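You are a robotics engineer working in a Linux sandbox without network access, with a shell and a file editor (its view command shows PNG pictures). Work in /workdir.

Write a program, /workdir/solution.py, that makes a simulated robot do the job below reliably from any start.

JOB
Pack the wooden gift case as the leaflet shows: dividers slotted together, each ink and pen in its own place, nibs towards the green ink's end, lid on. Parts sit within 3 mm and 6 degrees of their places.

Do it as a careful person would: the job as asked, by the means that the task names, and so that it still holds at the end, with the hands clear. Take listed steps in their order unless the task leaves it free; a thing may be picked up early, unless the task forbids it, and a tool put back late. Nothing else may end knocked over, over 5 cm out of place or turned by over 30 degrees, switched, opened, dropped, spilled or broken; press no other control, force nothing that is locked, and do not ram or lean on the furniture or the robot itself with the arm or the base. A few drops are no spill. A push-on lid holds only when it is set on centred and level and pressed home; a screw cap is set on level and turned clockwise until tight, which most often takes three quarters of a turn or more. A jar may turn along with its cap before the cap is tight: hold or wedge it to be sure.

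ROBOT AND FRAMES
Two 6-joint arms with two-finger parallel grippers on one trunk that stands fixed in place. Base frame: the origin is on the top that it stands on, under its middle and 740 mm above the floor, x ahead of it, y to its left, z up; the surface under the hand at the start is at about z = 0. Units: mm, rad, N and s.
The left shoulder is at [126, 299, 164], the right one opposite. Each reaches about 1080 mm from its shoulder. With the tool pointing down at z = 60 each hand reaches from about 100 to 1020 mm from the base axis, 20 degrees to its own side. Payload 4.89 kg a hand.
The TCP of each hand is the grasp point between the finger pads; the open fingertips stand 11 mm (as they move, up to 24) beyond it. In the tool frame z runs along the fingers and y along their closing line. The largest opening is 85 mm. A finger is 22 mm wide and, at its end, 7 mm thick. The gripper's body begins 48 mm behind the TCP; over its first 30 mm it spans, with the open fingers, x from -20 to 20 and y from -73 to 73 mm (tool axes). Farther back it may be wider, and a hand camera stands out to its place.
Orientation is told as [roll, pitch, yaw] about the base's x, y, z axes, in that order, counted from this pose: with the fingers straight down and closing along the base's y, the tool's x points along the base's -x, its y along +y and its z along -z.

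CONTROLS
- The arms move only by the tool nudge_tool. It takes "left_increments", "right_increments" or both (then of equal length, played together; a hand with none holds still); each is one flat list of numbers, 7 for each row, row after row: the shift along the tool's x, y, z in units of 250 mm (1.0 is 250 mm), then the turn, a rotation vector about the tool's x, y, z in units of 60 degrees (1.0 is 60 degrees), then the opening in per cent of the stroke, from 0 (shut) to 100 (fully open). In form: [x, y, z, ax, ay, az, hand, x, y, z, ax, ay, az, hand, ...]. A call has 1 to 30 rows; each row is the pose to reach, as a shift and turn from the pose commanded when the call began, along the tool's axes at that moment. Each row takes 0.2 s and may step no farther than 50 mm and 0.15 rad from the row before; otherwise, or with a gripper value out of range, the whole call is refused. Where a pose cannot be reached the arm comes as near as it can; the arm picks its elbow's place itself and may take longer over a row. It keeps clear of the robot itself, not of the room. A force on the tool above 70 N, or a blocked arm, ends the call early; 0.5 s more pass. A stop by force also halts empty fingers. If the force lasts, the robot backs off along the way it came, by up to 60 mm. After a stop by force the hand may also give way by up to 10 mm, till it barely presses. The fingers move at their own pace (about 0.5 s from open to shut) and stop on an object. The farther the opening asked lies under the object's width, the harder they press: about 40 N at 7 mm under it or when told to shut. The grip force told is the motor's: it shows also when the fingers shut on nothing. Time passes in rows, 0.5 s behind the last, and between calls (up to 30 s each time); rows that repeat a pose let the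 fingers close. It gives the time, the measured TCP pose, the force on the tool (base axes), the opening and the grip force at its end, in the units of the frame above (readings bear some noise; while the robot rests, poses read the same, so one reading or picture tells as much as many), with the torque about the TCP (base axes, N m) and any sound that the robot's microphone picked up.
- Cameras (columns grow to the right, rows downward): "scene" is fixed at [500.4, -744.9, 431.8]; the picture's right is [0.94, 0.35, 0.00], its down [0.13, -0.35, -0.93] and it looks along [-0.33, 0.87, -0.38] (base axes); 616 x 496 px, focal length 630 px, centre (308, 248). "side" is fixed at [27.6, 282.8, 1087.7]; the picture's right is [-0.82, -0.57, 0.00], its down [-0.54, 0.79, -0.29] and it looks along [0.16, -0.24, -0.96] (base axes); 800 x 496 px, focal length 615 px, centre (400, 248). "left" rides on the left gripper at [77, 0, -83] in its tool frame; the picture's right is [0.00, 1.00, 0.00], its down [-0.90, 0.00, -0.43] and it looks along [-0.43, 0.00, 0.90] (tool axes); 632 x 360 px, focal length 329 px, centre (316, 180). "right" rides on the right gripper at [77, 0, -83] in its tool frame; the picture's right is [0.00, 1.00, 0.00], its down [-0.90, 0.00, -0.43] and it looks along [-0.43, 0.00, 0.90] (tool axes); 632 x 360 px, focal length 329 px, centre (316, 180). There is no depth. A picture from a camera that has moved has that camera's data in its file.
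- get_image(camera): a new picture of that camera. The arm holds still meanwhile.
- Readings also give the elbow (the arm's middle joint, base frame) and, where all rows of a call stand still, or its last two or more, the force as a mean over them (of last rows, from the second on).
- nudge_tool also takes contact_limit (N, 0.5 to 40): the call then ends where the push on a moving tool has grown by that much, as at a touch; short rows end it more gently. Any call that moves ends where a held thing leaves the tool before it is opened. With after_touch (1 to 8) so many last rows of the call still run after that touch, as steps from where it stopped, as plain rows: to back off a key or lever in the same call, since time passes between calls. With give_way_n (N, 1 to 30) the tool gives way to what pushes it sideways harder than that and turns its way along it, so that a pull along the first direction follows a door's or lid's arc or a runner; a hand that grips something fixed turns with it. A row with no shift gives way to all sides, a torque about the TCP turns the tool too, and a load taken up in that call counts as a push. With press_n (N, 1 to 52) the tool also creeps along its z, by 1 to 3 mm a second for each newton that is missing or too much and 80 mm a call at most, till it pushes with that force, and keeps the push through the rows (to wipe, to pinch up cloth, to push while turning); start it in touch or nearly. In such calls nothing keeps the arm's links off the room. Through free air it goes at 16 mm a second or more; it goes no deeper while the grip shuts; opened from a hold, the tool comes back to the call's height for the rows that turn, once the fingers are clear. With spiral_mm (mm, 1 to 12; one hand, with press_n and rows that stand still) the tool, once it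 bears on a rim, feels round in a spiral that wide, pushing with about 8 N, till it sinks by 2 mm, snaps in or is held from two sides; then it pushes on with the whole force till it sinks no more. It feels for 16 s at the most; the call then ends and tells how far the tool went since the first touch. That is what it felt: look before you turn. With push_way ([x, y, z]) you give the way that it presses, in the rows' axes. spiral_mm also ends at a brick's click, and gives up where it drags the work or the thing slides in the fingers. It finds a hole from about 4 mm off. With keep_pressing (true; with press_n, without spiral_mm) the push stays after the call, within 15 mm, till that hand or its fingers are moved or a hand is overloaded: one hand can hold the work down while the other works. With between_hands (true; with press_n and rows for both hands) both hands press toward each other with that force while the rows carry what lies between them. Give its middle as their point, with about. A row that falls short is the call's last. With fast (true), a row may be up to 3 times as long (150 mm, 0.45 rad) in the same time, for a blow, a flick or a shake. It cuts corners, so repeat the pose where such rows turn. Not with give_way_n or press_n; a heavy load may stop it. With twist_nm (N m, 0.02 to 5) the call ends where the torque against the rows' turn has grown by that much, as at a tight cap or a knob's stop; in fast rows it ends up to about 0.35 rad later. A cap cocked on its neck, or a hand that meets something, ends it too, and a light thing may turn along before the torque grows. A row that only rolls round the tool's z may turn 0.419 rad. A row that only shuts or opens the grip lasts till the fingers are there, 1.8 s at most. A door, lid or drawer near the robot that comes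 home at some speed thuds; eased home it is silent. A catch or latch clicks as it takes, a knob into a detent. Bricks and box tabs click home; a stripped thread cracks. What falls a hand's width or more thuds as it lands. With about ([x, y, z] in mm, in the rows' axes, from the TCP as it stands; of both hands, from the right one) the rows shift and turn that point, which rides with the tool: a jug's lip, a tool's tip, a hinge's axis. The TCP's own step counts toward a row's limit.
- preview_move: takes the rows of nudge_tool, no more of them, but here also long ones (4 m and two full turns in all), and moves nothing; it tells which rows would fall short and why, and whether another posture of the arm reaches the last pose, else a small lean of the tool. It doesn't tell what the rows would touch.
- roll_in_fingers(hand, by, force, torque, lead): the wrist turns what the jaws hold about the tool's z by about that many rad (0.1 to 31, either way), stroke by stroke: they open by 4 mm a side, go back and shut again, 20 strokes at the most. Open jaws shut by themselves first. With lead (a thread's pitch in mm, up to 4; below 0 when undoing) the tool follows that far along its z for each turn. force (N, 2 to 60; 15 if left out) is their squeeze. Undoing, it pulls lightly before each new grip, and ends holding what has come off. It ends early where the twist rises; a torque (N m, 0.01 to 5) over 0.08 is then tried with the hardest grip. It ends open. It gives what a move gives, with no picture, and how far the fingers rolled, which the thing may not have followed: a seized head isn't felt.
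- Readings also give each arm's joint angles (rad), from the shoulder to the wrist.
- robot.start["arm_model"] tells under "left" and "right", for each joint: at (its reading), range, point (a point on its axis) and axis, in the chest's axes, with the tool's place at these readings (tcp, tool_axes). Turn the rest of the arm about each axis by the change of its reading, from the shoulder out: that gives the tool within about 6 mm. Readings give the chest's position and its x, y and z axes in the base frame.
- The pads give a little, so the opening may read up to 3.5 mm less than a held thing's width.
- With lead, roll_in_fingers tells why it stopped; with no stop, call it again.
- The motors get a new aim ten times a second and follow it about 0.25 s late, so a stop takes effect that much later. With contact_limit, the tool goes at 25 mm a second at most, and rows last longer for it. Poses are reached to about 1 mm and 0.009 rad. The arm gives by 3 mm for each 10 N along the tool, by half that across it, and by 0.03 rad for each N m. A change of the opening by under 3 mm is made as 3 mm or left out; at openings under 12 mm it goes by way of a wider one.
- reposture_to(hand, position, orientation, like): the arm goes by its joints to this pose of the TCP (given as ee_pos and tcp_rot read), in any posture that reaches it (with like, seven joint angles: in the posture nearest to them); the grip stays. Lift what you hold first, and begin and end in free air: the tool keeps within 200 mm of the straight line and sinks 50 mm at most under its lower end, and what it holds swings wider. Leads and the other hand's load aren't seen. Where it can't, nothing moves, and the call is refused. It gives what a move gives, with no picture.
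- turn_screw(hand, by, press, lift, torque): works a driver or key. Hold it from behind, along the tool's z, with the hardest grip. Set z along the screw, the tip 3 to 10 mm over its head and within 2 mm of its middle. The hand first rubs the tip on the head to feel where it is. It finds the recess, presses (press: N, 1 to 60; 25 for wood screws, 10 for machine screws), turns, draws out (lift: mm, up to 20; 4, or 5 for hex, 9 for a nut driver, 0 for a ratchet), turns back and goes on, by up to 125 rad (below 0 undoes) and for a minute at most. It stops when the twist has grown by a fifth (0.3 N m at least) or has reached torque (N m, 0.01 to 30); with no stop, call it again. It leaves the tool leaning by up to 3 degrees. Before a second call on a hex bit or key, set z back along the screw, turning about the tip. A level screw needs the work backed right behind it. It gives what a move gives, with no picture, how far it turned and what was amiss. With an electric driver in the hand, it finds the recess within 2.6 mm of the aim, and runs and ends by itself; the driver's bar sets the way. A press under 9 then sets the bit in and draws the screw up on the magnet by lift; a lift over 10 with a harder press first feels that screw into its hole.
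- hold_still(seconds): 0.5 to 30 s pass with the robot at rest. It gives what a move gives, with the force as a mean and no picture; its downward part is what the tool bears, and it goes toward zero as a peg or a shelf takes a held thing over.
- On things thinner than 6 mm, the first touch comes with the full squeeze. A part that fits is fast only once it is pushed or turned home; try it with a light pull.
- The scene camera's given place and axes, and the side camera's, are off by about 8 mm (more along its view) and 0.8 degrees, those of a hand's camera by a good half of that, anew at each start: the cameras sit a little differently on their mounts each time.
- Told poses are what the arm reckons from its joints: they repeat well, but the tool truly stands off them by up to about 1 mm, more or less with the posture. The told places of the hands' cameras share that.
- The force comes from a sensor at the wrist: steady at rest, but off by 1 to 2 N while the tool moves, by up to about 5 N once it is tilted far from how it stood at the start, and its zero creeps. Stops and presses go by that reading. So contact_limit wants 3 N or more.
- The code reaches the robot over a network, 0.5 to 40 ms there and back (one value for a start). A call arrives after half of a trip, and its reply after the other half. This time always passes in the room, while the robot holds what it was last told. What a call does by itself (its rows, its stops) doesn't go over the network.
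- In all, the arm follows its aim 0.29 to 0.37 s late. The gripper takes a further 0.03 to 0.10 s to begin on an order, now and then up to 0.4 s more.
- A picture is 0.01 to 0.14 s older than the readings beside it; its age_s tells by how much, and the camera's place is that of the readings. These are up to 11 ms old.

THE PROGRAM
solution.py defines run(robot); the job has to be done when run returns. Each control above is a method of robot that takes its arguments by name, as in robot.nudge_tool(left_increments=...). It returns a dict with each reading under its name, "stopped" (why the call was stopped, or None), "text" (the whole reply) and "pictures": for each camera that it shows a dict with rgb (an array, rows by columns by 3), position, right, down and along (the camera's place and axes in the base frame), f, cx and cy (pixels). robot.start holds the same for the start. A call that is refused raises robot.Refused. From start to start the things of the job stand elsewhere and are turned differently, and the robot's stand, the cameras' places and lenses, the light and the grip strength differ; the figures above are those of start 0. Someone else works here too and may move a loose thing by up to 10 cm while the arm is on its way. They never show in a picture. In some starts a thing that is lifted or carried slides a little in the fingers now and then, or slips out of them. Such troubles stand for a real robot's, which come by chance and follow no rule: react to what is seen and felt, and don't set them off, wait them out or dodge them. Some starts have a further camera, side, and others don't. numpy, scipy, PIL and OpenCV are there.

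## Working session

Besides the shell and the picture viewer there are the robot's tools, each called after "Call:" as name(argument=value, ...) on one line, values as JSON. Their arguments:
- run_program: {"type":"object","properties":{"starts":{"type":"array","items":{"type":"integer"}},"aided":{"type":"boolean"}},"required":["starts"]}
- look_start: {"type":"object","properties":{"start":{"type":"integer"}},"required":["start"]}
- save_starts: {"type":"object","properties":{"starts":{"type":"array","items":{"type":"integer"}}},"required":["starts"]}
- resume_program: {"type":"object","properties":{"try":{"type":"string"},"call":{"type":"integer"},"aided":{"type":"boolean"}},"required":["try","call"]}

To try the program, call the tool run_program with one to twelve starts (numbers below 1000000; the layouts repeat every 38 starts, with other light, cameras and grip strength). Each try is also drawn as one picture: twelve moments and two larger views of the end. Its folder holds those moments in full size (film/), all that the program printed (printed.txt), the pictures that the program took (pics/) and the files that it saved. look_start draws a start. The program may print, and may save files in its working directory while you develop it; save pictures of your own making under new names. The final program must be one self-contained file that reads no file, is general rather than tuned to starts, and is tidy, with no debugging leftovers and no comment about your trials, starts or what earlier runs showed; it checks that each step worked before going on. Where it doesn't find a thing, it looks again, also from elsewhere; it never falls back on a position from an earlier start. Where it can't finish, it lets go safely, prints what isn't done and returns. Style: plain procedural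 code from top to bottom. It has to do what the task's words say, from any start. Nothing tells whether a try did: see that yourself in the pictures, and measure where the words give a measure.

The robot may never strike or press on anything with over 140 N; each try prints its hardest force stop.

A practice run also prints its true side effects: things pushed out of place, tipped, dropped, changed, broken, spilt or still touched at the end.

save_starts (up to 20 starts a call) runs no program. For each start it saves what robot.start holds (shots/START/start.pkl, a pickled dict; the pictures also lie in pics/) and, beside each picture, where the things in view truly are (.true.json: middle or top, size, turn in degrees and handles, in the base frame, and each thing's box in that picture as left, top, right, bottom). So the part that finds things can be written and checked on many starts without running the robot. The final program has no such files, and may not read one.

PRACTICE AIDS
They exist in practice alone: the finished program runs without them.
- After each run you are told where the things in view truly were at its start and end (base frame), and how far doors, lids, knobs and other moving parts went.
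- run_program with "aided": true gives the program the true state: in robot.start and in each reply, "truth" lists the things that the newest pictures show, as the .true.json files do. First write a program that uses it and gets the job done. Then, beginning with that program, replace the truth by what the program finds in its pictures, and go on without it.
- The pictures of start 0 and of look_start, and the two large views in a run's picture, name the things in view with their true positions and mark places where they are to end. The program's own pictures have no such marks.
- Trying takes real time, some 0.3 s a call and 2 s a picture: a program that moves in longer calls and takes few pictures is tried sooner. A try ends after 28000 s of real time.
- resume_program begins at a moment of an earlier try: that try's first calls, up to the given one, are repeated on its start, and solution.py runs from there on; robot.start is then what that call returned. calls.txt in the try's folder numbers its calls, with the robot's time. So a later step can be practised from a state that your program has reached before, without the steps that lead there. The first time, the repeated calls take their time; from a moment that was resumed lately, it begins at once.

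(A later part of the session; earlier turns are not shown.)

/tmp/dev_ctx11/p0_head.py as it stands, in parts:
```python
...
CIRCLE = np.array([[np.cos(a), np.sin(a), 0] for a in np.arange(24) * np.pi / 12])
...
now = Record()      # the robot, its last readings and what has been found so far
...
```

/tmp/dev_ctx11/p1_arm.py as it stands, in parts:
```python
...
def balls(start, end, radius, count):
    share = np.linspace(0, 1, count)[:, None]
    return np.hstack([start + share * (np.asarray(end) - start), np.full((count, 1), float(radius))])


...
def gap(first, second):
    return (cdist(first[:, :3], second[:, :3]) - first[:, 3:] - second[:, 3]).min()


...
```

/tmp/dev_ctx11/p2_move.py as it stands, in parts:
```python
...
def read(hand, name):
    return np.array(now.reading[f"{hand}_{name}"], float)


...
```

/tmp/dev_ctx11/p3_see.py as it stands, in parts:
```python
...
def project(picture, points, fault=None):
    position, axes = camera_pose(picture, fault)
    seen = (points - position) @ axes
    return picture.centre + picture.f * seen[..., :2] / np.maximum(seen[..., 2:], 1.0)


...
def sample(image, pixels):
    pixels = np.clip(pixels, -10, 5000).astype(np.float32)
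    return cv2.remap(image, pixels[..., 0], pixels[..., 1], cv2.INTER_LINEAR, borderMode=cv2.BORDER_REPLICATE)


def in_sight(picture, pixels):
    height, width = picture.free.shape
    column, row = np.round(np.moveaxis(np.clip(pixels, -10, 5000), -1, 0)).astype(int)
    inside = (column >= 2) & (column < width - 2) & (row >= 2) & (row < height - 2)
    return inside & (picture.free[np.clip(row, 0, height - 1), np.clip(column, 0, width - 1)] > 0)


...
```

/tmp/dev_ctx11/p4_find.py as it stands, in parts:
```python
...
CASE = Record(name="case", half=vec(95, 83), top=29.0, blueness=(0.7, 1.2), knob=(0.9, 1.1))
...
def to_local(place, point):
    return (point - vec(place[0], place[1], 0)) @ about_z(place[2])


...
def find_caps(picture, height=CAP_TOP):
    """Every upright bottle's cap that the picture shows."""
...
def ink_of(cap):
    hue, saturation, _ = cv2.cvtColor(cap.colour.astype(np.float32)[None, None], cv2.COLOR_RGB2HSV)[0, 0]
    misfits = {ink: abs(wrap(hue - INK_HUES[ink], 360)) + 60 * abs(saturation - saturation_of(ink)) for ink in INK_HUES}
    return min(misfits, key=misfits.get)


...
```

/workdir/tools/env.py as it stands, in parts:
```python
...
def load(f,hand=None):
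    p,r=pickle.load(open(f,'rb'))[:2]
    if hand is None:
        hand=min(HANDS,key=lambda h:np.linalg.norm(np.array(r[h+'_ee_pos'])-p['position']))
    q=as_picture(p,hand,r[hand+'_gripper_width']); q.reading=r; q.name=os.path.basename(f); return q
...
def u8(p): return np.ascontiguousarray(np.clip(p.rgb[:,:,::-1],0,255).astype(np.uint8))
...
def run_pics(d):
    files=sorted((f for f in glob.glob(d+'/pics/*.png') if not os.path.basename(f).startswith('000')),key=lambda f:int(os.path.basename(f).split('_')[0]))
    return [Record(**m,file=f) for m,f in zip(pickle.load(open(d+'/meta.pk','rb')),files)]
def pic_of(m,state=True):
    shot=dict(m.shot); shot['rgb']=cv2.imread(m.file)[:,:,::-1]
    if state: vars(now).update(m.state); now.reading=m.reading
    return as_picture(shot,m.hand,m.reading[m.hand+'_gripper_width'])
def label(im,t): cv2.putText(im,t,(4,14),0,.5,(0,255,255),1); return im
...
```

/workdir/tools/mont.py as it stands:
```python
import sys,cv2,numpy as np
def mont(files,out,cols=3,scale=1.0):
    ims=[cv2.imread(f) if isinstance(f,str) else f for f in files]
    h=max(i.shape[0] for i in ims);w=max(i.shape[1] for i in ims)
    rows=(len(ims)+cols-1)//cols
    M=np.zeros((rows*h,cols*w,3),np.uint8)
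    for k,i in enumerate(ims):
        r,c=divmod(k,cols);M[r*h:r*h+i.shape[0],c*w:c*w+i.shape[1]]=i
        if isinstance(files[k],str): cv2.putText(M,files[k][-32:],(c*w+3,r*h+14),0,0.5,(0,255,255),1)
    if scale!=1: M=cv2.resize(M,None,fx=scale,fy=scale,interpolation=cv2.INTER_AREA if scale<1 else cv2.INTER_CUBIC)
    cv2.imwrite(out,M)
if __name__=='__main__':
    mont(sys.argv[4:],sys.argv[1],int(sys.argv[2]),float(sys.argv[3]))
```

View /workdir/view/a.png

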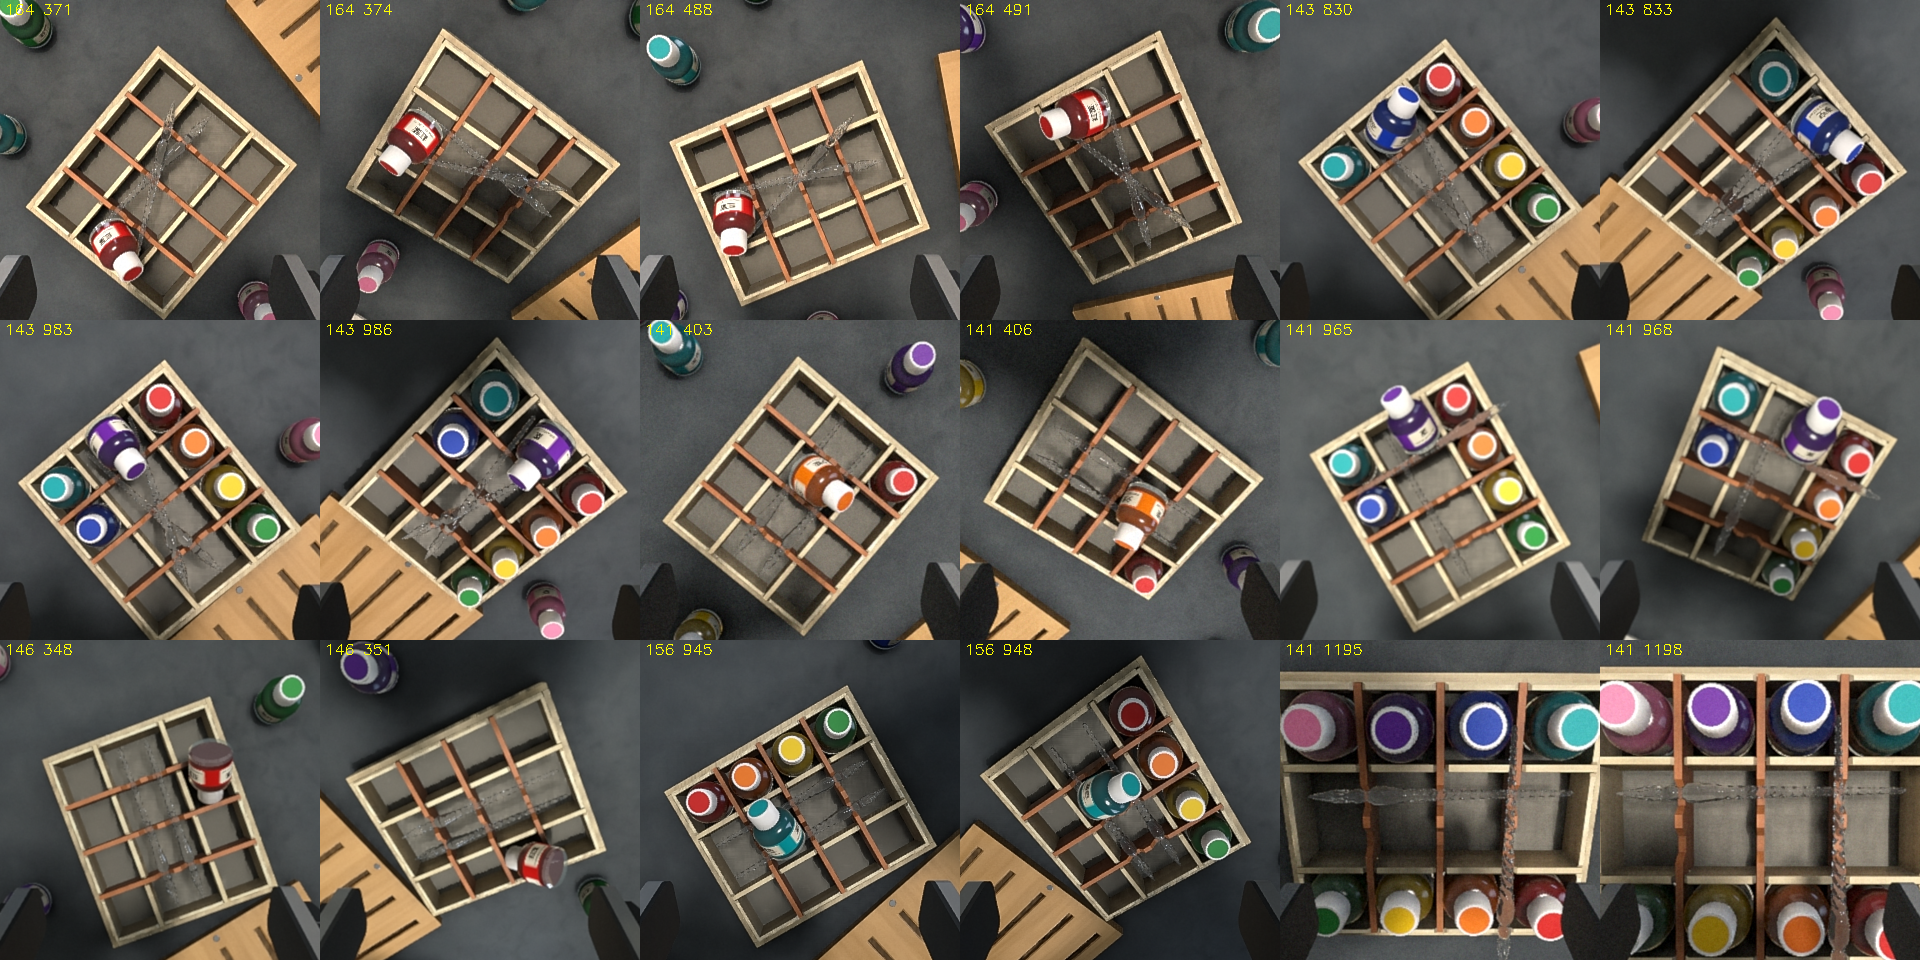

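```bash
cd /workdir && awk '/DROP yellow/{p=1} /END green/{p=0} p' runs/060_start156/log.txt | cut -c1-200 | grep -v -E "^\[[0-9]+ [0-9]+s\] (case|STEP)" | head -90; awk '/DROP red/{p=1} /END red/{p=0} p' runs/060_start143/log.txt | cut -c1-200 | head -40
```

```text
[543 825s] DROP yellow ink 35 [ 22.26  26.   145.4 ]
[543 825s] TROUBLE yellow ink DROPPED on purpose
[546 827s] cap None
[556 838s] truth [(array([ 208., -176.,   19.]), -131.0, 90)]
[556 838s] lying 0.42447278 [257.04 250.14   1.05]
[556 838s] lying 0.41167876 [453.06 253.99   1.78]
[556 838s] lying 0.31212354 [284.31 201.07   3.46]
[556 838s] crossing [329.92 147.59 188.76] [38.3, 103.2, 67.0]
[559 842s] lying 0.28781787 [395.71 350.47   5.76]
[564 851s] lying 0.40005228 [457.09 292.95   1.36]
[569 856s] lying 0.11691662 [ 504.07 -576.31    5.13]
[586 870s] yellow right 1.2 0.36 0.0
[590 875s] TROUBLE yellow ink it is not where it was seen before
[593 878s] cap None
[603 890s] truth [(array([ 208., -176.,   19.]), -131.0, 90)]
[603 890s] lying 0.33799657 [339.87 183.56   3.04]
[603 890s] lying 0.3783798 [442.12 249.27   1.88]
[603 890s] lying 0.3052556 [387.15 296.41   2.09]
[603 890s] crossing [376.97 214.65  90.94] [58.9, 58.2, 55.4]
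[608 896s] lying 0.30930072 [502.62 278.39   2.09]
[611 900s] lying 0.42187053 [419.33 217.77   4.61]
[614 904s] yellow right 0.5 0.15 0.0
[618 909s] TROUBLE yellow ink it is not where it was seen before
[621 912s] cap None
[631 923s] truth [(array([ 208., -176.,   19.]), -131.0, 90)]
[631 923s] lying 0.3336919 [341.32 183.39   3.04]
[631 923s] lying 0.33416155 [449.19 250.17   1.78]
[631 923s] lying 0.30933186 [387.1  296.4    2.09]
[631 923s] crossing [378.62 212.34  94.39] [58.7, 61.8, 56.9]
[634 927s] lying 0.2871415 [502.84 279.3    2.09]
[637 931s] lying 0.44039837 [419.71 220.17   4.61]
[640 935s] yellow right 0.5 0.15 0.0
[644 940s] TROUBLE yellow ink it is not where it was seen before
[647 943s] cap None
[657 954s] truth [(array([ 208., -176.,   19.]), -131.0, 90)]
[657 954s] lying 0.33660904 [341.19 183.35   3.04]
[657 954s] lying 0.35276195 [449.38 248.66   1.78]
[657 954s] lying 0.31346253 [386.98 296.36   2.09]
[657 954s] crossing [378.93 212.87  93.04] [59.0, 61.9, 57.1]
[660 958s] lying 0.31257147 [500.86 278.83   2.09]
[663 962s] lying 0.5144854 [417.72 219.7    4.61]
[663 962s] lies [417.72 219.7   18.5 ] -96.0 [([208.0, -176.0, 19.0], -131.0, 90)]
[663 962s] take right 2.34 0.55 1.75 0.0 0.0
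[669 974s] TROUBLE yellow ink the fingers did not get hold of it
[673 978s] cap None
[683 990s] truth [(array([ 208., -176.,   19.]), -131.0, 90)]
[683 990s] lying 0.35801324 [261.67 226.36   3.04]
[683 990s] lying 0.58736116 [306.42 258.78   2.72]
[683 990s] lying 0.38124305 [377.29 225.61   5.97]
[683 990s] crossing [319.71 180.58 136.66] [36.6, 32.3, 7.9]
[686 994s] lying 0.29501605 [4.8750e+02 3.8535e+02 2.1000e-01]
[691 1003s] lying 0.382468 [410.45 396.67   2.72]
[708 1018s] yellow right 1.2 0.36 0.0
[712 1023s] TROUBLE yellow ink it is not where it was seen before
[715 1025s] cap None
[725 1037s] truth [(array([ 208., -176.,   19.]), -131.0, 90)]
[725 1037s] lying 0.33710012 [342.91 183.1    3.04]
[725 1037s] lying 0.46940997 [442.64 247.69   1.88]
[725 1037s] lying 0.30982324 [387.2  296.27   2.09]
[725 1037s] crossing [378.91 215.95  87.98] [58.4, 57.2, 55.7]
[728 1041s] lying 0.2716071 [402.79 378.44   1.05]
[733 1050s] lying 0.3411019 [295.87 371.78   2.41]
[738 1060s] lying 0.77274984 [ 206.68 -177.07    2.41]
[741 1063s] lying 0.8342482 [ 206.68 -177.07    2.41]
[741 1063s] lies [ 206.68 -177.07   18.5 ] 138.0 [([208.0, -176.0, 19.0], -131.0, 90)]
[741 1063s] take right 3.94 0.55 0.75 0.0 0.0
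[771 1121s] yellow left 0.5 0.15 0.0
[787 1143s] short -0.6
[790 1146s] cap [ 0.8  0.5 57.5]
[790 1146s] END yellow ink True
[790 1146s] green left 0.5 0.15 0.0
[804 1165s] DROP green ink 12 [ 15.59  42.05 145.3 ]
[804 1165s] TROUBLE green ink DROPPED on purpose
[807 1166s] cap None
[817 1178s] truth [(array([349., -64.,  19.]), 156.0, 90)]
[817 1178s] lying 0.37980172 [343.54 -52.19   4.4 ]
[817 1178s] lying 0.62374216 [338.38 -56.09   4.29]
[817 1178s] lying 0.0024920756 [ 3.3296e+02 -4.0000e+01  2.1000e-01]
[817 1178s] crossing [344.55 -60.75  32.12] [0.2, 0.2]
[823 1190s] TROUBLE green ink the fingers did not get hold of it
[827 1193s] cap None
[837 1205s] truth [(array([372., -75.,  19.]), 156.0, 90)]
[837 1205s] lying 0.39051503 [362.7  -58.85   4.61]
[837 1205s] lying 0.1679204 [368.64 -41.65   3.35]
[837 1205s] lying 0.37526238 [380.85 -67.69   4.08]
[837 1205s] crossing [367.93 -92.78 -16.74] [1.0, 1.0]
[840 1209s] lying 0.4724717 [377.58 -82.42   3.87]
[843 1212s] lying 0.4105882 [376.58 -76.13   4.08]
[846 1214s] lying 0.34546748 [377.26 -73.78   4.08]
[849 1217s] lying 0.4252681 [376.37 -77.02   3.98]
[374 541s] DROP red ink 35 [-22.15  11.4  145.7 ]
[374 541s] TROUBLE red ink DROPPED on purpose
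[374 541s] STEP red ink
[377 542s] cap None
[387 554s] truth [(array([312., -76.,  19.]), 3.0, 90)]
[387 554s] lying 0.104680754 [269.03  44.36   2.51]
[387 554s] lying 0.5480556 [303.8  -66.28   4.82]
[387 554s] lying 0.30050507 [ 3.0898e+02 -5.8190e+01  1.0000e-01]
[387 554s] crossing [305.4  -68.78  39.26] [1.4, 1.4]
[395 569s] TROUBLE red ink the fingers did not get hold of it
[395 569s] STEP red ink
[399 572s] cap None
[409 584s] truth [(array([310., -76.,  19.]), 6.0, 90)]
[409 584s] lying 0.36492482 [301.18 -61.93   0.42]
[409 584s] lying 0.55265075 [304.52 -62.81   4.71]
[409 584s] lying 0.5813574 [324.02 -62.81   4.71]
[409 584s] crossing [308.04 -76.68  26.24] [9.1, 4.1, 5.7]
[412 587s] lying 0.64376694 [311.05 -86.86   4.71]
[415 591s] lying 0.80975163 [312.55 -74.86   4.71]
[415 591s] lies [312.55 -74.86  18.5 ] -90.0 [([310.0, -76.0, 19.0], 6.0, 90)]
[415 591s] take left 2.34 0.55 1.75 0.0 0.0
[444 649s] red right 0.5 0.15 0.0
[457 663s] case [-0.06  0.5 ] -0.09 0.76 0.35
[460 670s] short -0.6
[463 674s] cap [-0.71  0.11 57.5 ]
```

```bash
cd /workdir && python3 - <<'E'
import sys; sys.path.insert(0,'/workdir/tools')
exec(open('/workdir/tools/env.py').read())
ims=[]
M=[m for m in run_pics('/workdir/runs/060_start156') if 566<=m.n<=645]
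for m in M:
    p=pic_of(m); caps=[(ink_of(c),c.middle.round().tolist()) for c in find_caps(p)]
    ys=[c for c in caps if c[0]=='yellow']
    print(m.n,m.hand,now.inks.get('yellow'),ys)
    if ys or m.n in(590,618):
        im=u8(p)
        for y in ys: cv2.circle(im,tuple(project(p,np.array(y[1])).astype(int).tolist()),22,(255,0,255),1)
        ims.append(label(im,str(m.n)))
ims=(ims+[np.zeros_like(ims[0])]*6)[:6]
cv2.imwrite('/workdir/view/a.png',np.vstack([np.hstack(ims[i:i+3]) for i in (0,3)]))
E
```

```text
569 right [ 428.74227044 -414.85799672   52.        ] []
574 right [ 428.74227044 -414.85799672   52.        ] []
577 right [ 428.74227044 -414.85799672   52.        ] []
580 right [ 428.74227044 -414.85799672   52.        ] []
583 right [ 428.74227044 -414.85799672   52.        ] []
586 right [ 428.74227044 -414.85799672   52.        ] [('yellow', [211.0, -164.0, 52.0])]
590 right [ 211.48633042 -164.47382256   52.        ] []
593 right [ 211.48633042 -164.47382256   52.        ] []
596 right [ 211.48633042 -164.47382256   52.        ] []
599 right [ 211.48633042 -164.47382256   52.        ] []
603 right [ 211.48633042 -164.47382256   52.        ] []
608 right [ 211.48633042 -164.47382256   52.        ] []
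611 right [ 211.48633042 -164.47382256   52.        ] []
614 right [ 211.48633042 -164.47382256   52.        ] [('yellow', [209.0, -165.0, 52.0])]
618 right [ 209.18201814 -164.71153092   52.        ] []
621 right [ 209.18201814 -164.71153092   52.        ] []
624 right [ 209.18201814 -164.71153092   52.        ] []
627 right [ 209.18201814 -164.71153092   52.        ] []
631 right [ 209.18201814 -164.71153092   52.        ] []
634 right [ 209.18201814 -164.71153092   52.        ] []
637 right [ 209.18201814 -164.71153092   52.        ] []
640 right [ 209.18201814 -164.71153092   52.        ] [('yellow', [209.0, -164.0, 52.0])]
644 right [ 208.82279651 -164.46887991   52.        ] []
```

View /workdir/view/a.png

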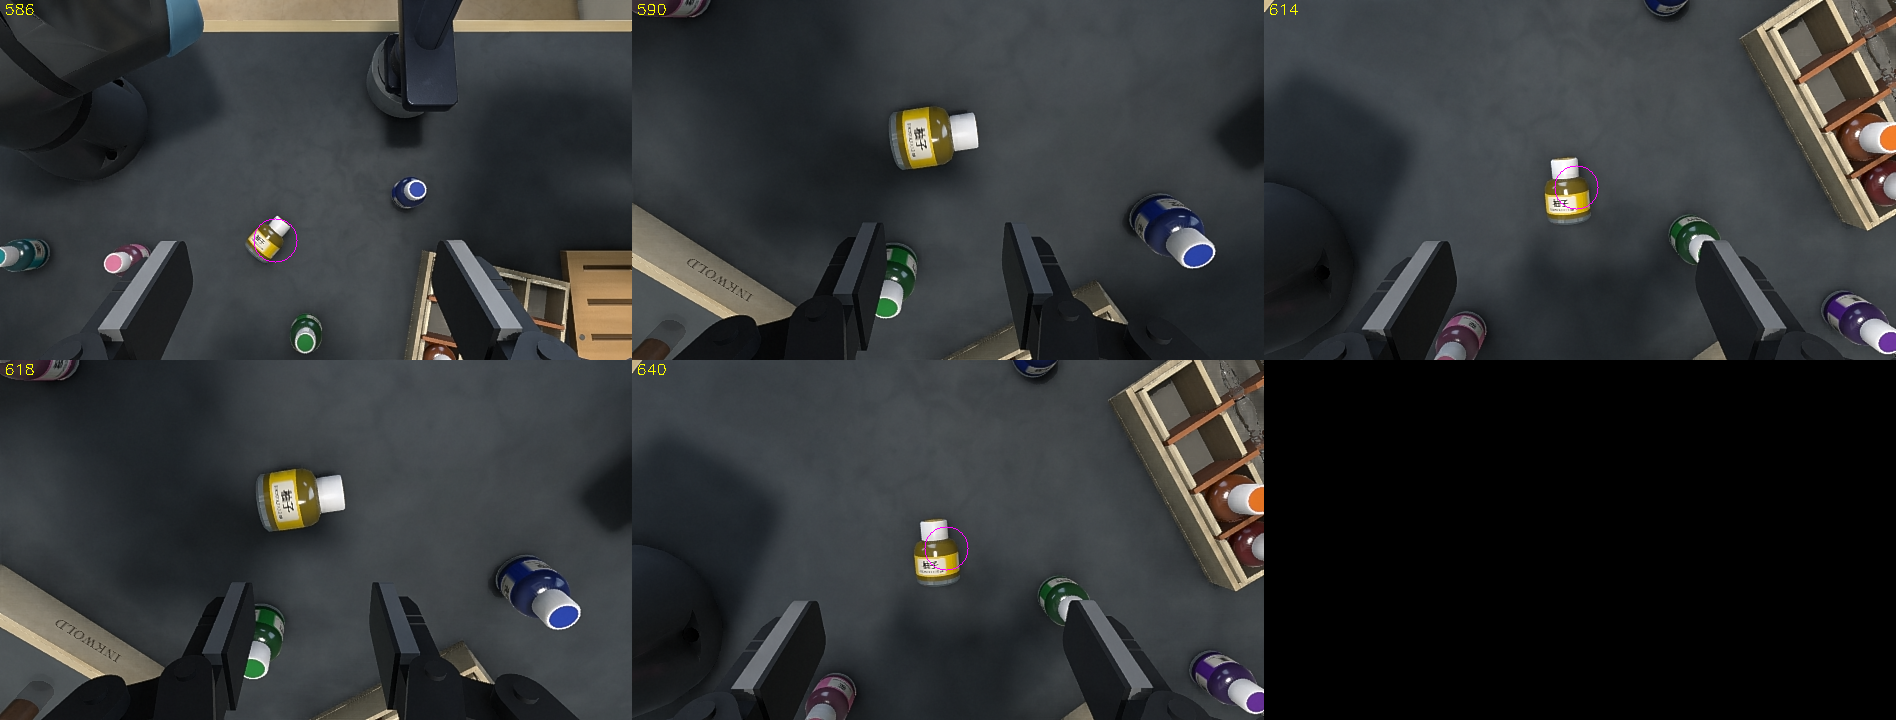

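```bash
cd /workdir && cat > /tmp/capstat.py <<'E'
import sys; sys.path.insert(0,'/workdir/tools')
exec(open('/workdir/tools/env.py').read())
from multiprocessing import Pool
cv2.setNumThreads(1)
def job(a):
    d,i=a; m=RUN[d][i]; p=pic_of(m); out=[]
    if not hasattr(now,'case'): return out
    for c in find_caps(p):
        ink=ink_of(c); t=[k for k in m.truth if ink+' ink' in k['name']]
        if np.all(np.abs(to_local(now.case,c.middle)[:2])<CASE.half+8): continue
        true=bool(t) and t[0]['tilt']<10 and np.hypot(*(np.array(t[0]['centre'])-c.middle)[:2])<15
        white=cv2.GaussianBlur(p.rgb.min(axis=2),(0,0),0.5)
        ring=np.max([sample(white,project(p,c.middle+r*CIRCLE)[None])[0] for r in (9.25,9.75,10.25)],axis=0)
        vis=in_sight(p,project(p,c.middle+10*CIRCLE))
        disc=np.median(sample(white,project(p,c.middle+4.5*CIRCLE)[None])[0])
        r=ring[vis]
        out.append((d[-8:],m.n,ink,true,np.percentile(r,15)/np.percentile(r,85),np.percentile(r,25)/np.percentile(r,85),c.colour.max(),np.median(r),p.position[2],bool(t)))
    return out
RUN={d:run_pics(d) for d in sorted(glob.glob('/workdir/runs/060_*'))}
jobs=[(d,i) for d in RUN for i,m in enumerate(RUN[d]) if m.tag in('set_ink','survey')]
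print(len(jobs))
with Pool(8) as P: R=sum(P.map(job,jobs,8),[])
pickle.dump(R,open('/tmp/capstat.pk','wb'))
T=[r for r in R if r[3]]; F=[r for r in R if not r[3]]
print(len(T),len(F))
for k in (4,5,6): print(k,np.percentile([r[k] for r in T],[0,0.5,1,5,50]).round(2))
for r in F: print([round(float(x),2) if isinstance(x,(float,np.floating)) else x for x in r])
E
nproc; time python3 /tmp/capstat.py
```

```text
2
910
1037 55
4 [0.09 0.47 0.51 0.69 0.9 ]
5 [0.11 0.49 0.53 0.74 0.92]
6 [0.45 0.5  0.52 0.58 0.73]
['start143', 10, 'yellow', np.False_, 0.84, 0.88, 1.0, 203.22, 430.7, True]
['start143', 13, 'yellow', np.False_, 0.84, 0.88, 0.98, 192.6, 430.4, True]
['start143', 45, 'green', np.False_, 0.49, 0.66, 0.53, 95.99, 315.6, True]
['start143', 45, 'yellow', np.False_, 0.55, 0.62, 1.03, 87.05, 315.6, True]
['start143', 45, 'red', np.False_, 0.42, 0.66, 0.88, 98.36, 315.6, True]
['start146', 713, 'orange', np.False_, 0.42, 0.5, 0.56, 55.49, 297.5, True]
['start146', 891, 'yellow', np.False_, 0.56, 0.62, 1.13, 56.29, 430.1, True]
['start150', 27, 'orange', np.False_, 0.57, 0.63, 0.99, 65.65, 430.5, True]
['start150', 27, 'red', np.False_, 0.59, 0.71, 0.82, 76.89, 430.5, True]
['start150', 36, 'green', np.False_, 0.58, 0.71, 0.61, 119.46, 307.8, True]
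['start150', 71, 'yellow', np.False_, 0.5, 0.67, 0.59, 71.82, 316.2, True]
['start150', 71, 'pink', np.False_, 0.7, 0.73, 1.06, 73.89, 316.2, True]
['start150', 71, 'yellow', np.False_, 0.55, 0.65, 1.04, 67.78, 316.2, True]
['start150', 71, 'red', np.False_, 0.63, 0.68, 1.12, 77.41, 316.2, True]
['start150', 71, 'blue', np.False_, 0.56, 0.72, 0.66, 94.23, 316.2, True]
['start150', 71, 'teal', np.False_, 0.56, 0.71, 0.66, 108.01, 316.2, True]
['start150', 340, 'green', np.False_, 0.58, 0.71, 0.56, 104.5, 308.2, True]
['start150', 340, 'yellow', np.False_, 0.58, 0.72, 1.07, 101.85, 308.2, True]
['start150', 340, 'orange', np.False_, 0.47, 0.67, 1.07, 103.53, 308.2, True]
['start150', 340, 'teal', np.False_, 0.56, 0.73, 0.64, 122.14, 308.2, True]
['start150', 525, 'green', np.False_, 0.55, 0.71, 0.56, 116.62, 307.8, True]
['start150', 525, 'yellow', False, 0.59, 0.67, 1.07, 110.8, 307.8, True]
['start150', 525, 'orange', np.False_, 0.45, 0.64, 1.09, 114.88, 307.8, True]
['start150', 525, 'teal', np.False_, 0.54, 0.72, 0.64, 132.11, 307.8, True]
['start150', 528, 'green', np.False_, 0.68, 0.7, 0.55, 121.89, 297.2, True]
['start150', 528, 'yellow', False, 0.53, 0.65, 1.04, 119.9, 297.2, True]
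['start150', 528, 'orange', np.False_, 0.55, 0.63, 1.01, 118.93, 297.2, True]
['start150', 528, 'red', np.False_, 0.48, 0.68, 0.89, 124.15, 297.2, True]
['start150', 599, 'yellow', False, 0.66, 0.75, 0.55, 114.18, 308.1, True]
['start150', 599, 'yellow', False, 0.6, 0.66, 1.08, 109.36, 308.1, True]
['start150', 599, 'orange', np.False_, 0.41, 0.64, 1.11, 110.3, 308.1, True]
['start150', 682, 'yellow', np.False_, 0.63, 0.75, 0.58, 107.89, 308.1, True]
['start150', 682, 'pink', np.False_, 0.72, 0.76, 1.04, 115.61, 308.1, True]
['start150', 682, 'yellow', np.False_, 0.52, 0.69, 1.1, 102.26, 308.1, True]
['start150', 819, 'green', np.False_, 0.56, 0.72, 0.57, 109.55, 307.7, True]
['start150', 819, 'yellow', np.False_, 0.6, 0.7, 1.06, 106.47, 307.7, True]
['start150', 819, 'orange', np.False_, 0.57, 0.68, 1.1, 107.72, 307.7, True]
['start150', 900, 'yellow', np.False_, 0.44, 0.64, 1.08, 112.01, 330.1, True]
['start150', 936, 'green', np.False_, 0.55, 0.72, 0.57, 109.17, 307.9, True]
['start150', 936, 'yellow', np.False_, 0.63, 0.69, 1.06, 102.53, 307.9, True]
['start150', 1034, 'green', np.False_, 0.57, 0.71, 0.56, 120.83, 307.3, True]
['start150', 1034, 'yellow', np.False_, 0.58, 0.7, 1.07, 114.45, 307.3, True]
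['start150', 1034, 'orange', np.False_, 0.52, 0.69, 1.07, 117.37, 307.3, True]
['start150', 1095, 'green', np.False_, 0.57, 0.73, 0.56, 103.21, 309.0, True]
['start150', 1095, 'yellow', np.False_, 0.57, 0.64, 1.07, 97.37, 309.0, True]
['start150', 1095, 'orange', np.False_, 0.44, 0.62, 1.06, 99.56, 309.0, True]
['start156', 586, 'yellow', False, 0.24, 0.26, 0.62, 84.31, 430.2, True]
['start156', 614, 'yellow', False, 0.23, 0.25, 0.66, 79.67, 297.1, True]
['start156', 640, 'yellow', False, 0.23, 0.25, 0.65, 56.97, 296.9, True]
['start156', 679, 'yellow', False, 0.23, 0.26, 1.4, 44.46, 307.9, True]
['start156', 708, 'yellow', False, 0.24, 0.26, 0.63, 85.21, 431.1, True]
['start156', 728, 'orange', np.False_, 0.4, 0.55, 1.04, 100.89, 296.8, True]
['start156', 833, 'pink', np.False_, 0.75, 0.8, 1.09, 121.9, 307.9, True]
['start164', 27, 'orange', np.False_, 0.56, 0.61, 1.05, 95.67, 430.5, True]
['start164', 45, 'green', np.False_, 0.63, 0.68, 0.56, 108.89, 315.8, True]
real	2m5.508s
user	3m40.053s
sys	0m26.265s
```

```bash
cd /workdir && python3 - <<'E'
import sys; sys.path.insert(0,'/workdir/tools')
exec(open('/workdir/tools/env.py').read())
ims=[]
for d,n in (('143',10),('143',45),('146',713),('146',891),('150',525),('156',679),('156',728),('156',833),('150',900)):
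    ms=run_pics('/workdir/runs/060_start'+d); m=[m for m in ms if m.n==n][0]
    p=pic_of(m); tall=ms[-1].state['tall_things']; im=u8(p); o=[]
    for c in find_caps(p):
        g=gap(balls(p.position,c.middle,0,14),tall); o.append((ink_of(c),c.middle[:2].round().tolist(),round(g)))
        cv2.circle(im,tuple(project(p,c.middle).astype(int).tolist()),20,(255,0,255) if g<0 else (0,255,0),1)
    print(d,n,o); ims.append(label(im,f'{d} {n}'))
cv2.imwrite('/workdir/view/a.png',np.vstack([np.hstack(ims[i:i+3]) for i in (0,3,6)]))
R=pickle.load(open('/tmp/capstat.pk','rb'))
print([ (r[0],r[1],r[2],round(float(r[4]),2),round(float(r[5]),2)) for r in R if r[3] and r[5]<0.5])
E
```

```text
143 10 [('blue', [298.0, -356.0], 341), ('teal', [378.0, -109.0], 172), ('yellow', [495.0, -23.0], 65)]
143 45 [('yellow', [487.0, -35.0], 72), ('green', [588.0, 215.0], -11), ('yellow', [592.0, 232.0], -10), ('red', [602.0, 268.0], -22)]
146 713 [('orange', [505.0, -240.0], 134), ('pink', [372.0, -155.0], 187), ('red', [245.0, 18.0], 307), ('orange', [253.0, 62.0], 298), ('yellow', [263.0, 106.0], 289)]
146 891 [('pink', [371.0, -155.0], 188), ('teal', [351.0, -7.0], 202), ('blue', [359.0, 37.0], 194), ('yellow', [605.0, 249.0], -24)]
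150 525 [('green', [237.0, -106.0], 308), ('red', [359.0, -105.0], 202), ('orange', [360.0, -60.0], 201), ('green', [601.0, 62.0], -12), ('yellow', [606.0, 80.0], -10), ('orange', [611.0, 98.0], -20), ('teal', [574.0, 123.0], 9)]
156 679 [('yellow', [240.0, -156.0], 251), ('green', [319.0, -131.0], 226), ('blue', [153.0, -4.0], 251), ('red', [386.0, 7.0], 169), ('orange', [343.0, 17.0], 208)]
156 728 [('orange', [612.0, 290.0], -14)]
156 833 [('purple', [475.0, -81.0], 86), ('blue', [153.0, -4.0], 389), ('red', [389.0, 5.0], 165), ('orange', [346.0, 15.0], 207), ('yellow', [302.0, 25.0], 250), ('pink', [557.0, 259.0], 16)]
150 900 [('teal', [469.0, -106.0], 98), ('red', [358.0, -103.0], 203), ('orange', [359.0, -60.0], 203), ('yellow', [360.0, -13.0], 201), ('green', [361.0, 31.0], 200), ('yellow', [601.0, 85.0], -10)]
[('start141', 547, 'yellow', 0.11, 0.11), ('start143', 638, 'yellow', 0.45, 0.49), ('start143', 792, 'teal', 0.47, 0.49), ('start146', 1020, 'pink', 0.48, 0.49), ('start150', 317, 'pink', 0.09, 0.38), ('start156', 386, 'orange', 0.2, 0.42), ('start156', 784, 'green', 0.14, 0.14)]
```

View /workdir/view/a.png

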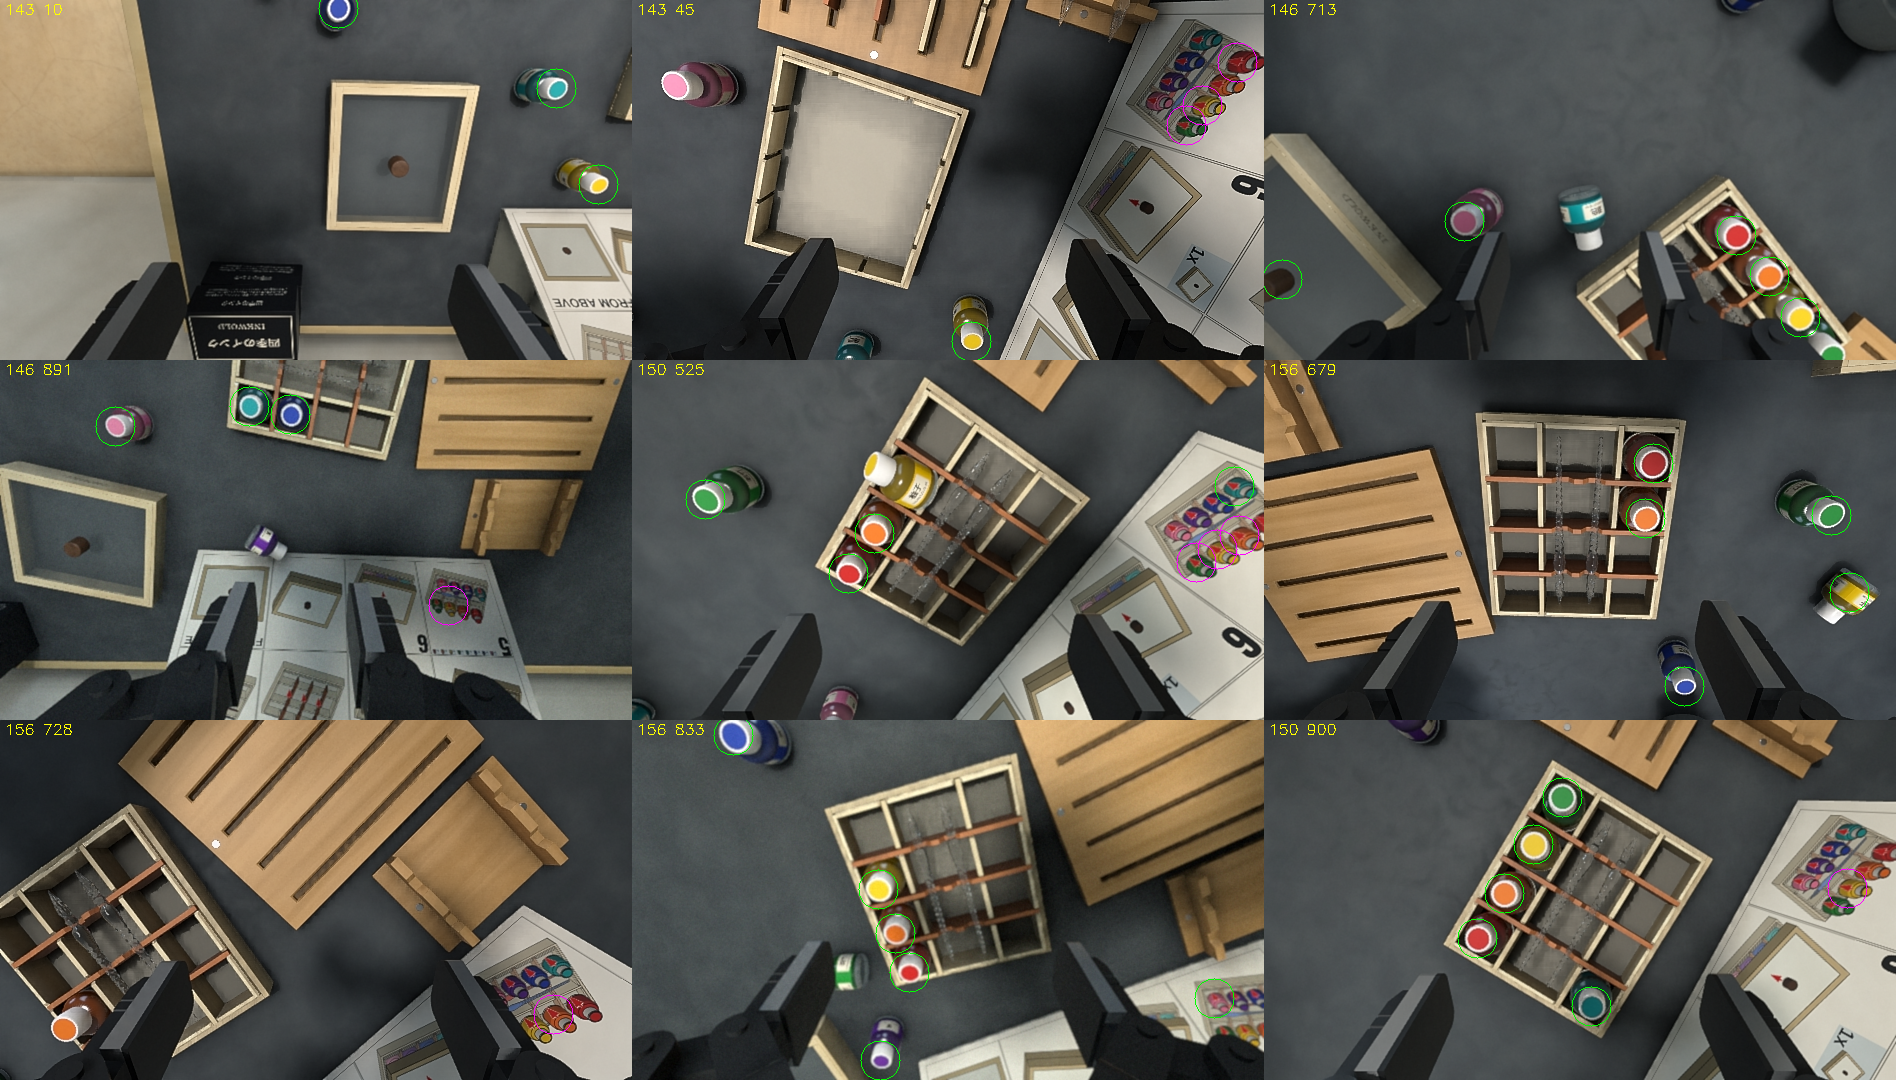

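```bash
cd /workdir && python3 - <<'E'
import pickle,numpy as np
R=pickle.load(open('/tmp/capstat.pk','rb'))
for ink in "red orange yellow green teal blue purple pink".split():
    v=np.array([r[6] for r in R if r[3] and r[2]==ink]); print(ink,len(v),np.percentile(v,[0,1,5,50,95,99,100]).round(2))
E
ls runs | cut -c1-3 | uniq -c | tr '\n' ' '; for r in 029 026 027 028 025; do ls runs/${r}_*/meta.pk 2>/dev/null | wc -l; done
```

```text
red 48 [0.66 0.67 0.7  0.81 0.87 0.94 0.99]
orange 61 [0.8  0.81 0.85 0.93 1.   1.01 1.01]
yellow 100 [0.86 0.86 0.89 0.98 1.   1.05 1.07]
green 153 [0.45 0.49 0.5  0.64 0.71 0.73 0.74]
teal 127 [0.59 0.59 0.62 0.7  0.77 0.81 0.87]
blue 119 [0.61 0.61 0.64 0.7  0.78 0.83 0.84]
purple 193 [0.53 0.56 0.58 0.65 0.76 0.8  0.82]
pink 236 [0.83 0.86 0.87 0.97 1.01 1.02 1.07]
      1 003       1 004       1 005       8 006       1 007       1 008       1 009       2 010       8 011       6 012       1 013       1 014      12 015       4 016       1 017       5 018       1 019       2 020      10 021       4 022       4 023       1 024       2 025       2 026       1 027       6 028      12 029       1 030       1 031      12 032      12 033       1 034       1 035       1 036       1 037       1 038       1 039      12 040       2 041       1 042       1 043       1 044       1 045       1 046       1 047       1 048       4 049       4 050       1 051       1 052       6 053       1 054       4 055       1 056       1 057      12 058      12 059       6 060 12
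2
0
6
2
```

```bash
cd /workdir && sed -e "s#glob.glob('/workdir/runs/060_\*')#glob.glob('/workdir/runs/029_*')+glob.glob('/workdir/runs/028_*')+glob.glob('/workdir/runs/053_*')#" -e "s#if m.tag in('set_ink','survey')#if m.n<32 and m.tag=='survey'#" -e "s#if not hasattr(now,'case'): return out#now.case=vec(-900,0,0)#" -e "s#^for r in F.*##" -e "s#capstat.pk#capstat2.pk#" -e "s#Pool(8)#Pool(2)#" /tmp/capstat.py > /tmp/capstat2.py && sed -i "s#^RUN={d:run_pics(d) for d in sorted(\(.*\))}#RUN={d:run_pics(d) for d in sorted(\1) if os.path.exists(d+'/meta.pk')}#" /tmp/capstat2.py && time python3 /tmp/capstat2.py && python3 - <<'E'
import pickle,numpy as np
R=pickle.load(open('/tmp/capstat2.pk','rb'))
for ink in "red orange yellow green teal blue purple pink".split():
    v=np.array([r[6] for r in R if r[3] and r[2]==ink]); w=np.array([r[5] for r in R if r[3] and r[2]==ink]); print(ink,len(v),np.percentile(v,[0,5,50,95,100]).round(2),np.percentile(w,[0,5,50]).round(2))
E
```

```text
193
643 19
4 [0.19 0.71 0.72 0.77 0.9 ]
5 [0.2  0.74 0.76 0.81 0.92]
6 [0.48 0.5  0.54 0.61 0.8 ]
red 84 [0.68 0.73 0.84 1.   1.  ] [0.73 0.82 0.92]
orange 88 [0.81 0.86 0.97 1.   1.01] [0.74 0.81 0.9 ]
yellow 75 [0.89 0.9  0.98 1.   1.01] [0.78 0.81 0.9 ]
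green 77 [0.48 0.5  0.64 0.73 0.8 ] [0.2  0.8  0.91]
teal 84 [0.54 0.62 0.7  0.79 0.83] [0.7  0.79 0.92]
blue 78 [0.6  0.63 0.73 0.81 0.88] [0.8  0.83 0.93]
purple 75 [0.54 0.61 0.69 0.78 0.84] [0.77 0.8  0.92]
pink 82 [0.87 0.9  0.98 1.01 1.02] [0.77 0.82 0.94]
real	0m32.621s
user	0m56.995s
sys	0m5.172s
```

```bash
cd /workdir && cat runs/060_*/log.txt | grep " lying " | python3 -c "
import sys,re
for l in sys.stdin:
    v=[float(x) for x in re.findall(r'-?\d+\.?\d*(?:e[+-]\d+)?',l.split('lying')[1])]
    if len(v)>2 and v[1]>540 and v[0]>0.15: print(l.strip())
"; for s in 141 146 150; do echo == $s; awk '/DROP /{p=1} p' runs/060_start$s/log.txt | grep -B7 -E "TROUBLE" | grep -E "truth|crossing|TROUBLE|lies|push" | grep -v DROPPED | cut -c1-150 | head -36; done
```

```text
== 141
[410 569s] crossing [287.39 -87.99  59.07] [8.9, 1.9, 7.9]
[416 576s] lies [281.26 -81.66  18.5 ] 90.0 [([289.0, -78.0, 48.0], -24.0, 52)]
[416 576s] TROUBLE orange ink it lies where the fingers have no room
[429 589s] crossing [300.84 -54.92 182.34] [25.3, 28.5, 28.6]
[435 596s] lies [282.04 -84.69  18.5 ] 90.0 [([289.0, -78.0, 48.0], -24.0, 52)]
[435 596s] TROUBLE orange ink it lies where the fingers have no room
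[448 610s] crossing [224.66 -18.31 304.13] [0.0, 0.0]
[448 610s] truth [(array([289., -78.,  48.]), -24.0, 52)]
[454 622s] TROUBLE orange ink the fingers did not get hold of it
[467 635s] crossing [287.42 -87.31  61.64] [8.8, 1.5, 7.7]
[473 642s] lies [281.05 -84.06  18.5 ] 90.0 [([289.0, -78.0, 48.0], -24.0, 52)]
[473 642s] TROUBLE orange ink it lies where the fingers have no room
[926 1377s] TROUBLE purple ink it is not where it was seen before
[940 1393s] truth [(array([ 154., -171.,   26.]), 50.0, 0)]
[972 1436s] truth [(array([233., -82.,  48.]), 112.0, 47)]
[972 1436s] crossing [241.47 -81.52  65.6 ] [0.6, 2.7, 2.9]
[980 1451s] TROUBLE purple ink the fingers did not get hold of it
[994 1466s] truth [(array([233., -83.,  48.]), 111.0, 46)]
[994 1466s] crossing [236.59 -88.68  33.66] [3.5, 3.5]
[1001 1484s] TROUBLE purple ink the fingers did not get hold of it
[1112 1654s] truth [(array([ 367., -177.,   60.]), 49.0, 1)]
[1153 1711s] TROUBLE lid a pen is not seen in its notches
[1160 1716s] TROUBLE lid a pen is not seen in its notches
[1167 1720s] TROUBLE lid a pen is not seen in its notches
[1174 1725s] TROUBLE lid a pen is not seen in its notches
[1181 1730s] TROUBLE lid a pen is not seen in its notches
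[1188 1735s] TROUBLE lid a pen is not seen in its notches
[1195 1740s] TROUBLE lid a pen is not seen in its notches
[1202 1744s] TROUBLE lid a pen is not seen in its notches
== 146
[679 1017s] crossing [326.48  43.09  56.89] [4.5, 8.1, 5.4]
[685 1024s] lies [323.69  46.52  18.5 ] -18.0 [([334.0, 43.0, 54.0], -35.0, 52)]
[685 1024s] TROUBLE teal ink it lies where the fingers have no room
[900 1329s] lies [519.8    4.03  18.5 ] 24.0 [([530.0, -3.0, 18.0], 145.0, 90)]
[904 1335s] TROUBLE purple ink the fingers met something on their way down
== 150
[525 743s] truth [(array([354., -13.,  40.]), -47.0, 63)]
[525 743s] crossing [358.88 -14.15  48.6 ] [2.9, 6.8, 4.4]
[528 747s] TROUBLE yellow ink neither hand can make this move
[540 759s] truth [(array([354., -13.,  40.]), -47.0, 63)]
[540 759s] crossing [361.03 -12.67  48.27] [0.9, 2.7, 3.6]
[545 774s] TROUBLE yellow ink the fingers met something on their way down
[560 794s] crossing [358.52 -12.22  42.37] [0.1, 2.0, 2.0]
[578 830s] lies [254.79 -59.31  18.5 ] 36.0 [([254.0, -58.0, 19.0], 125.0, 90)]
[578 830s] push 12 False
[586 844s] TROUBLE yellow ink it had to be pushed clear of its neighbours
[768 1119s] TROUBLE teal ink it slipped out of the fingers
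[893 1322s] TROUBLE blue ink it is not where it was seen before
[906 1338s] truth [(array([ 281., -597.,   26.]), -172.0, 0)]
[1095 1623s] crossing [406.46 -61.7   45.42] [2.7, 1.0, 2.3]
[1116 1668s] lies [ 432.51 -204.73   18.5 ] 0.0 [([432.0, -205.0, 19.0], -89.0, 90)]
[1124 1684s] TROUBLE pink ink it slipped out of the fingers
```

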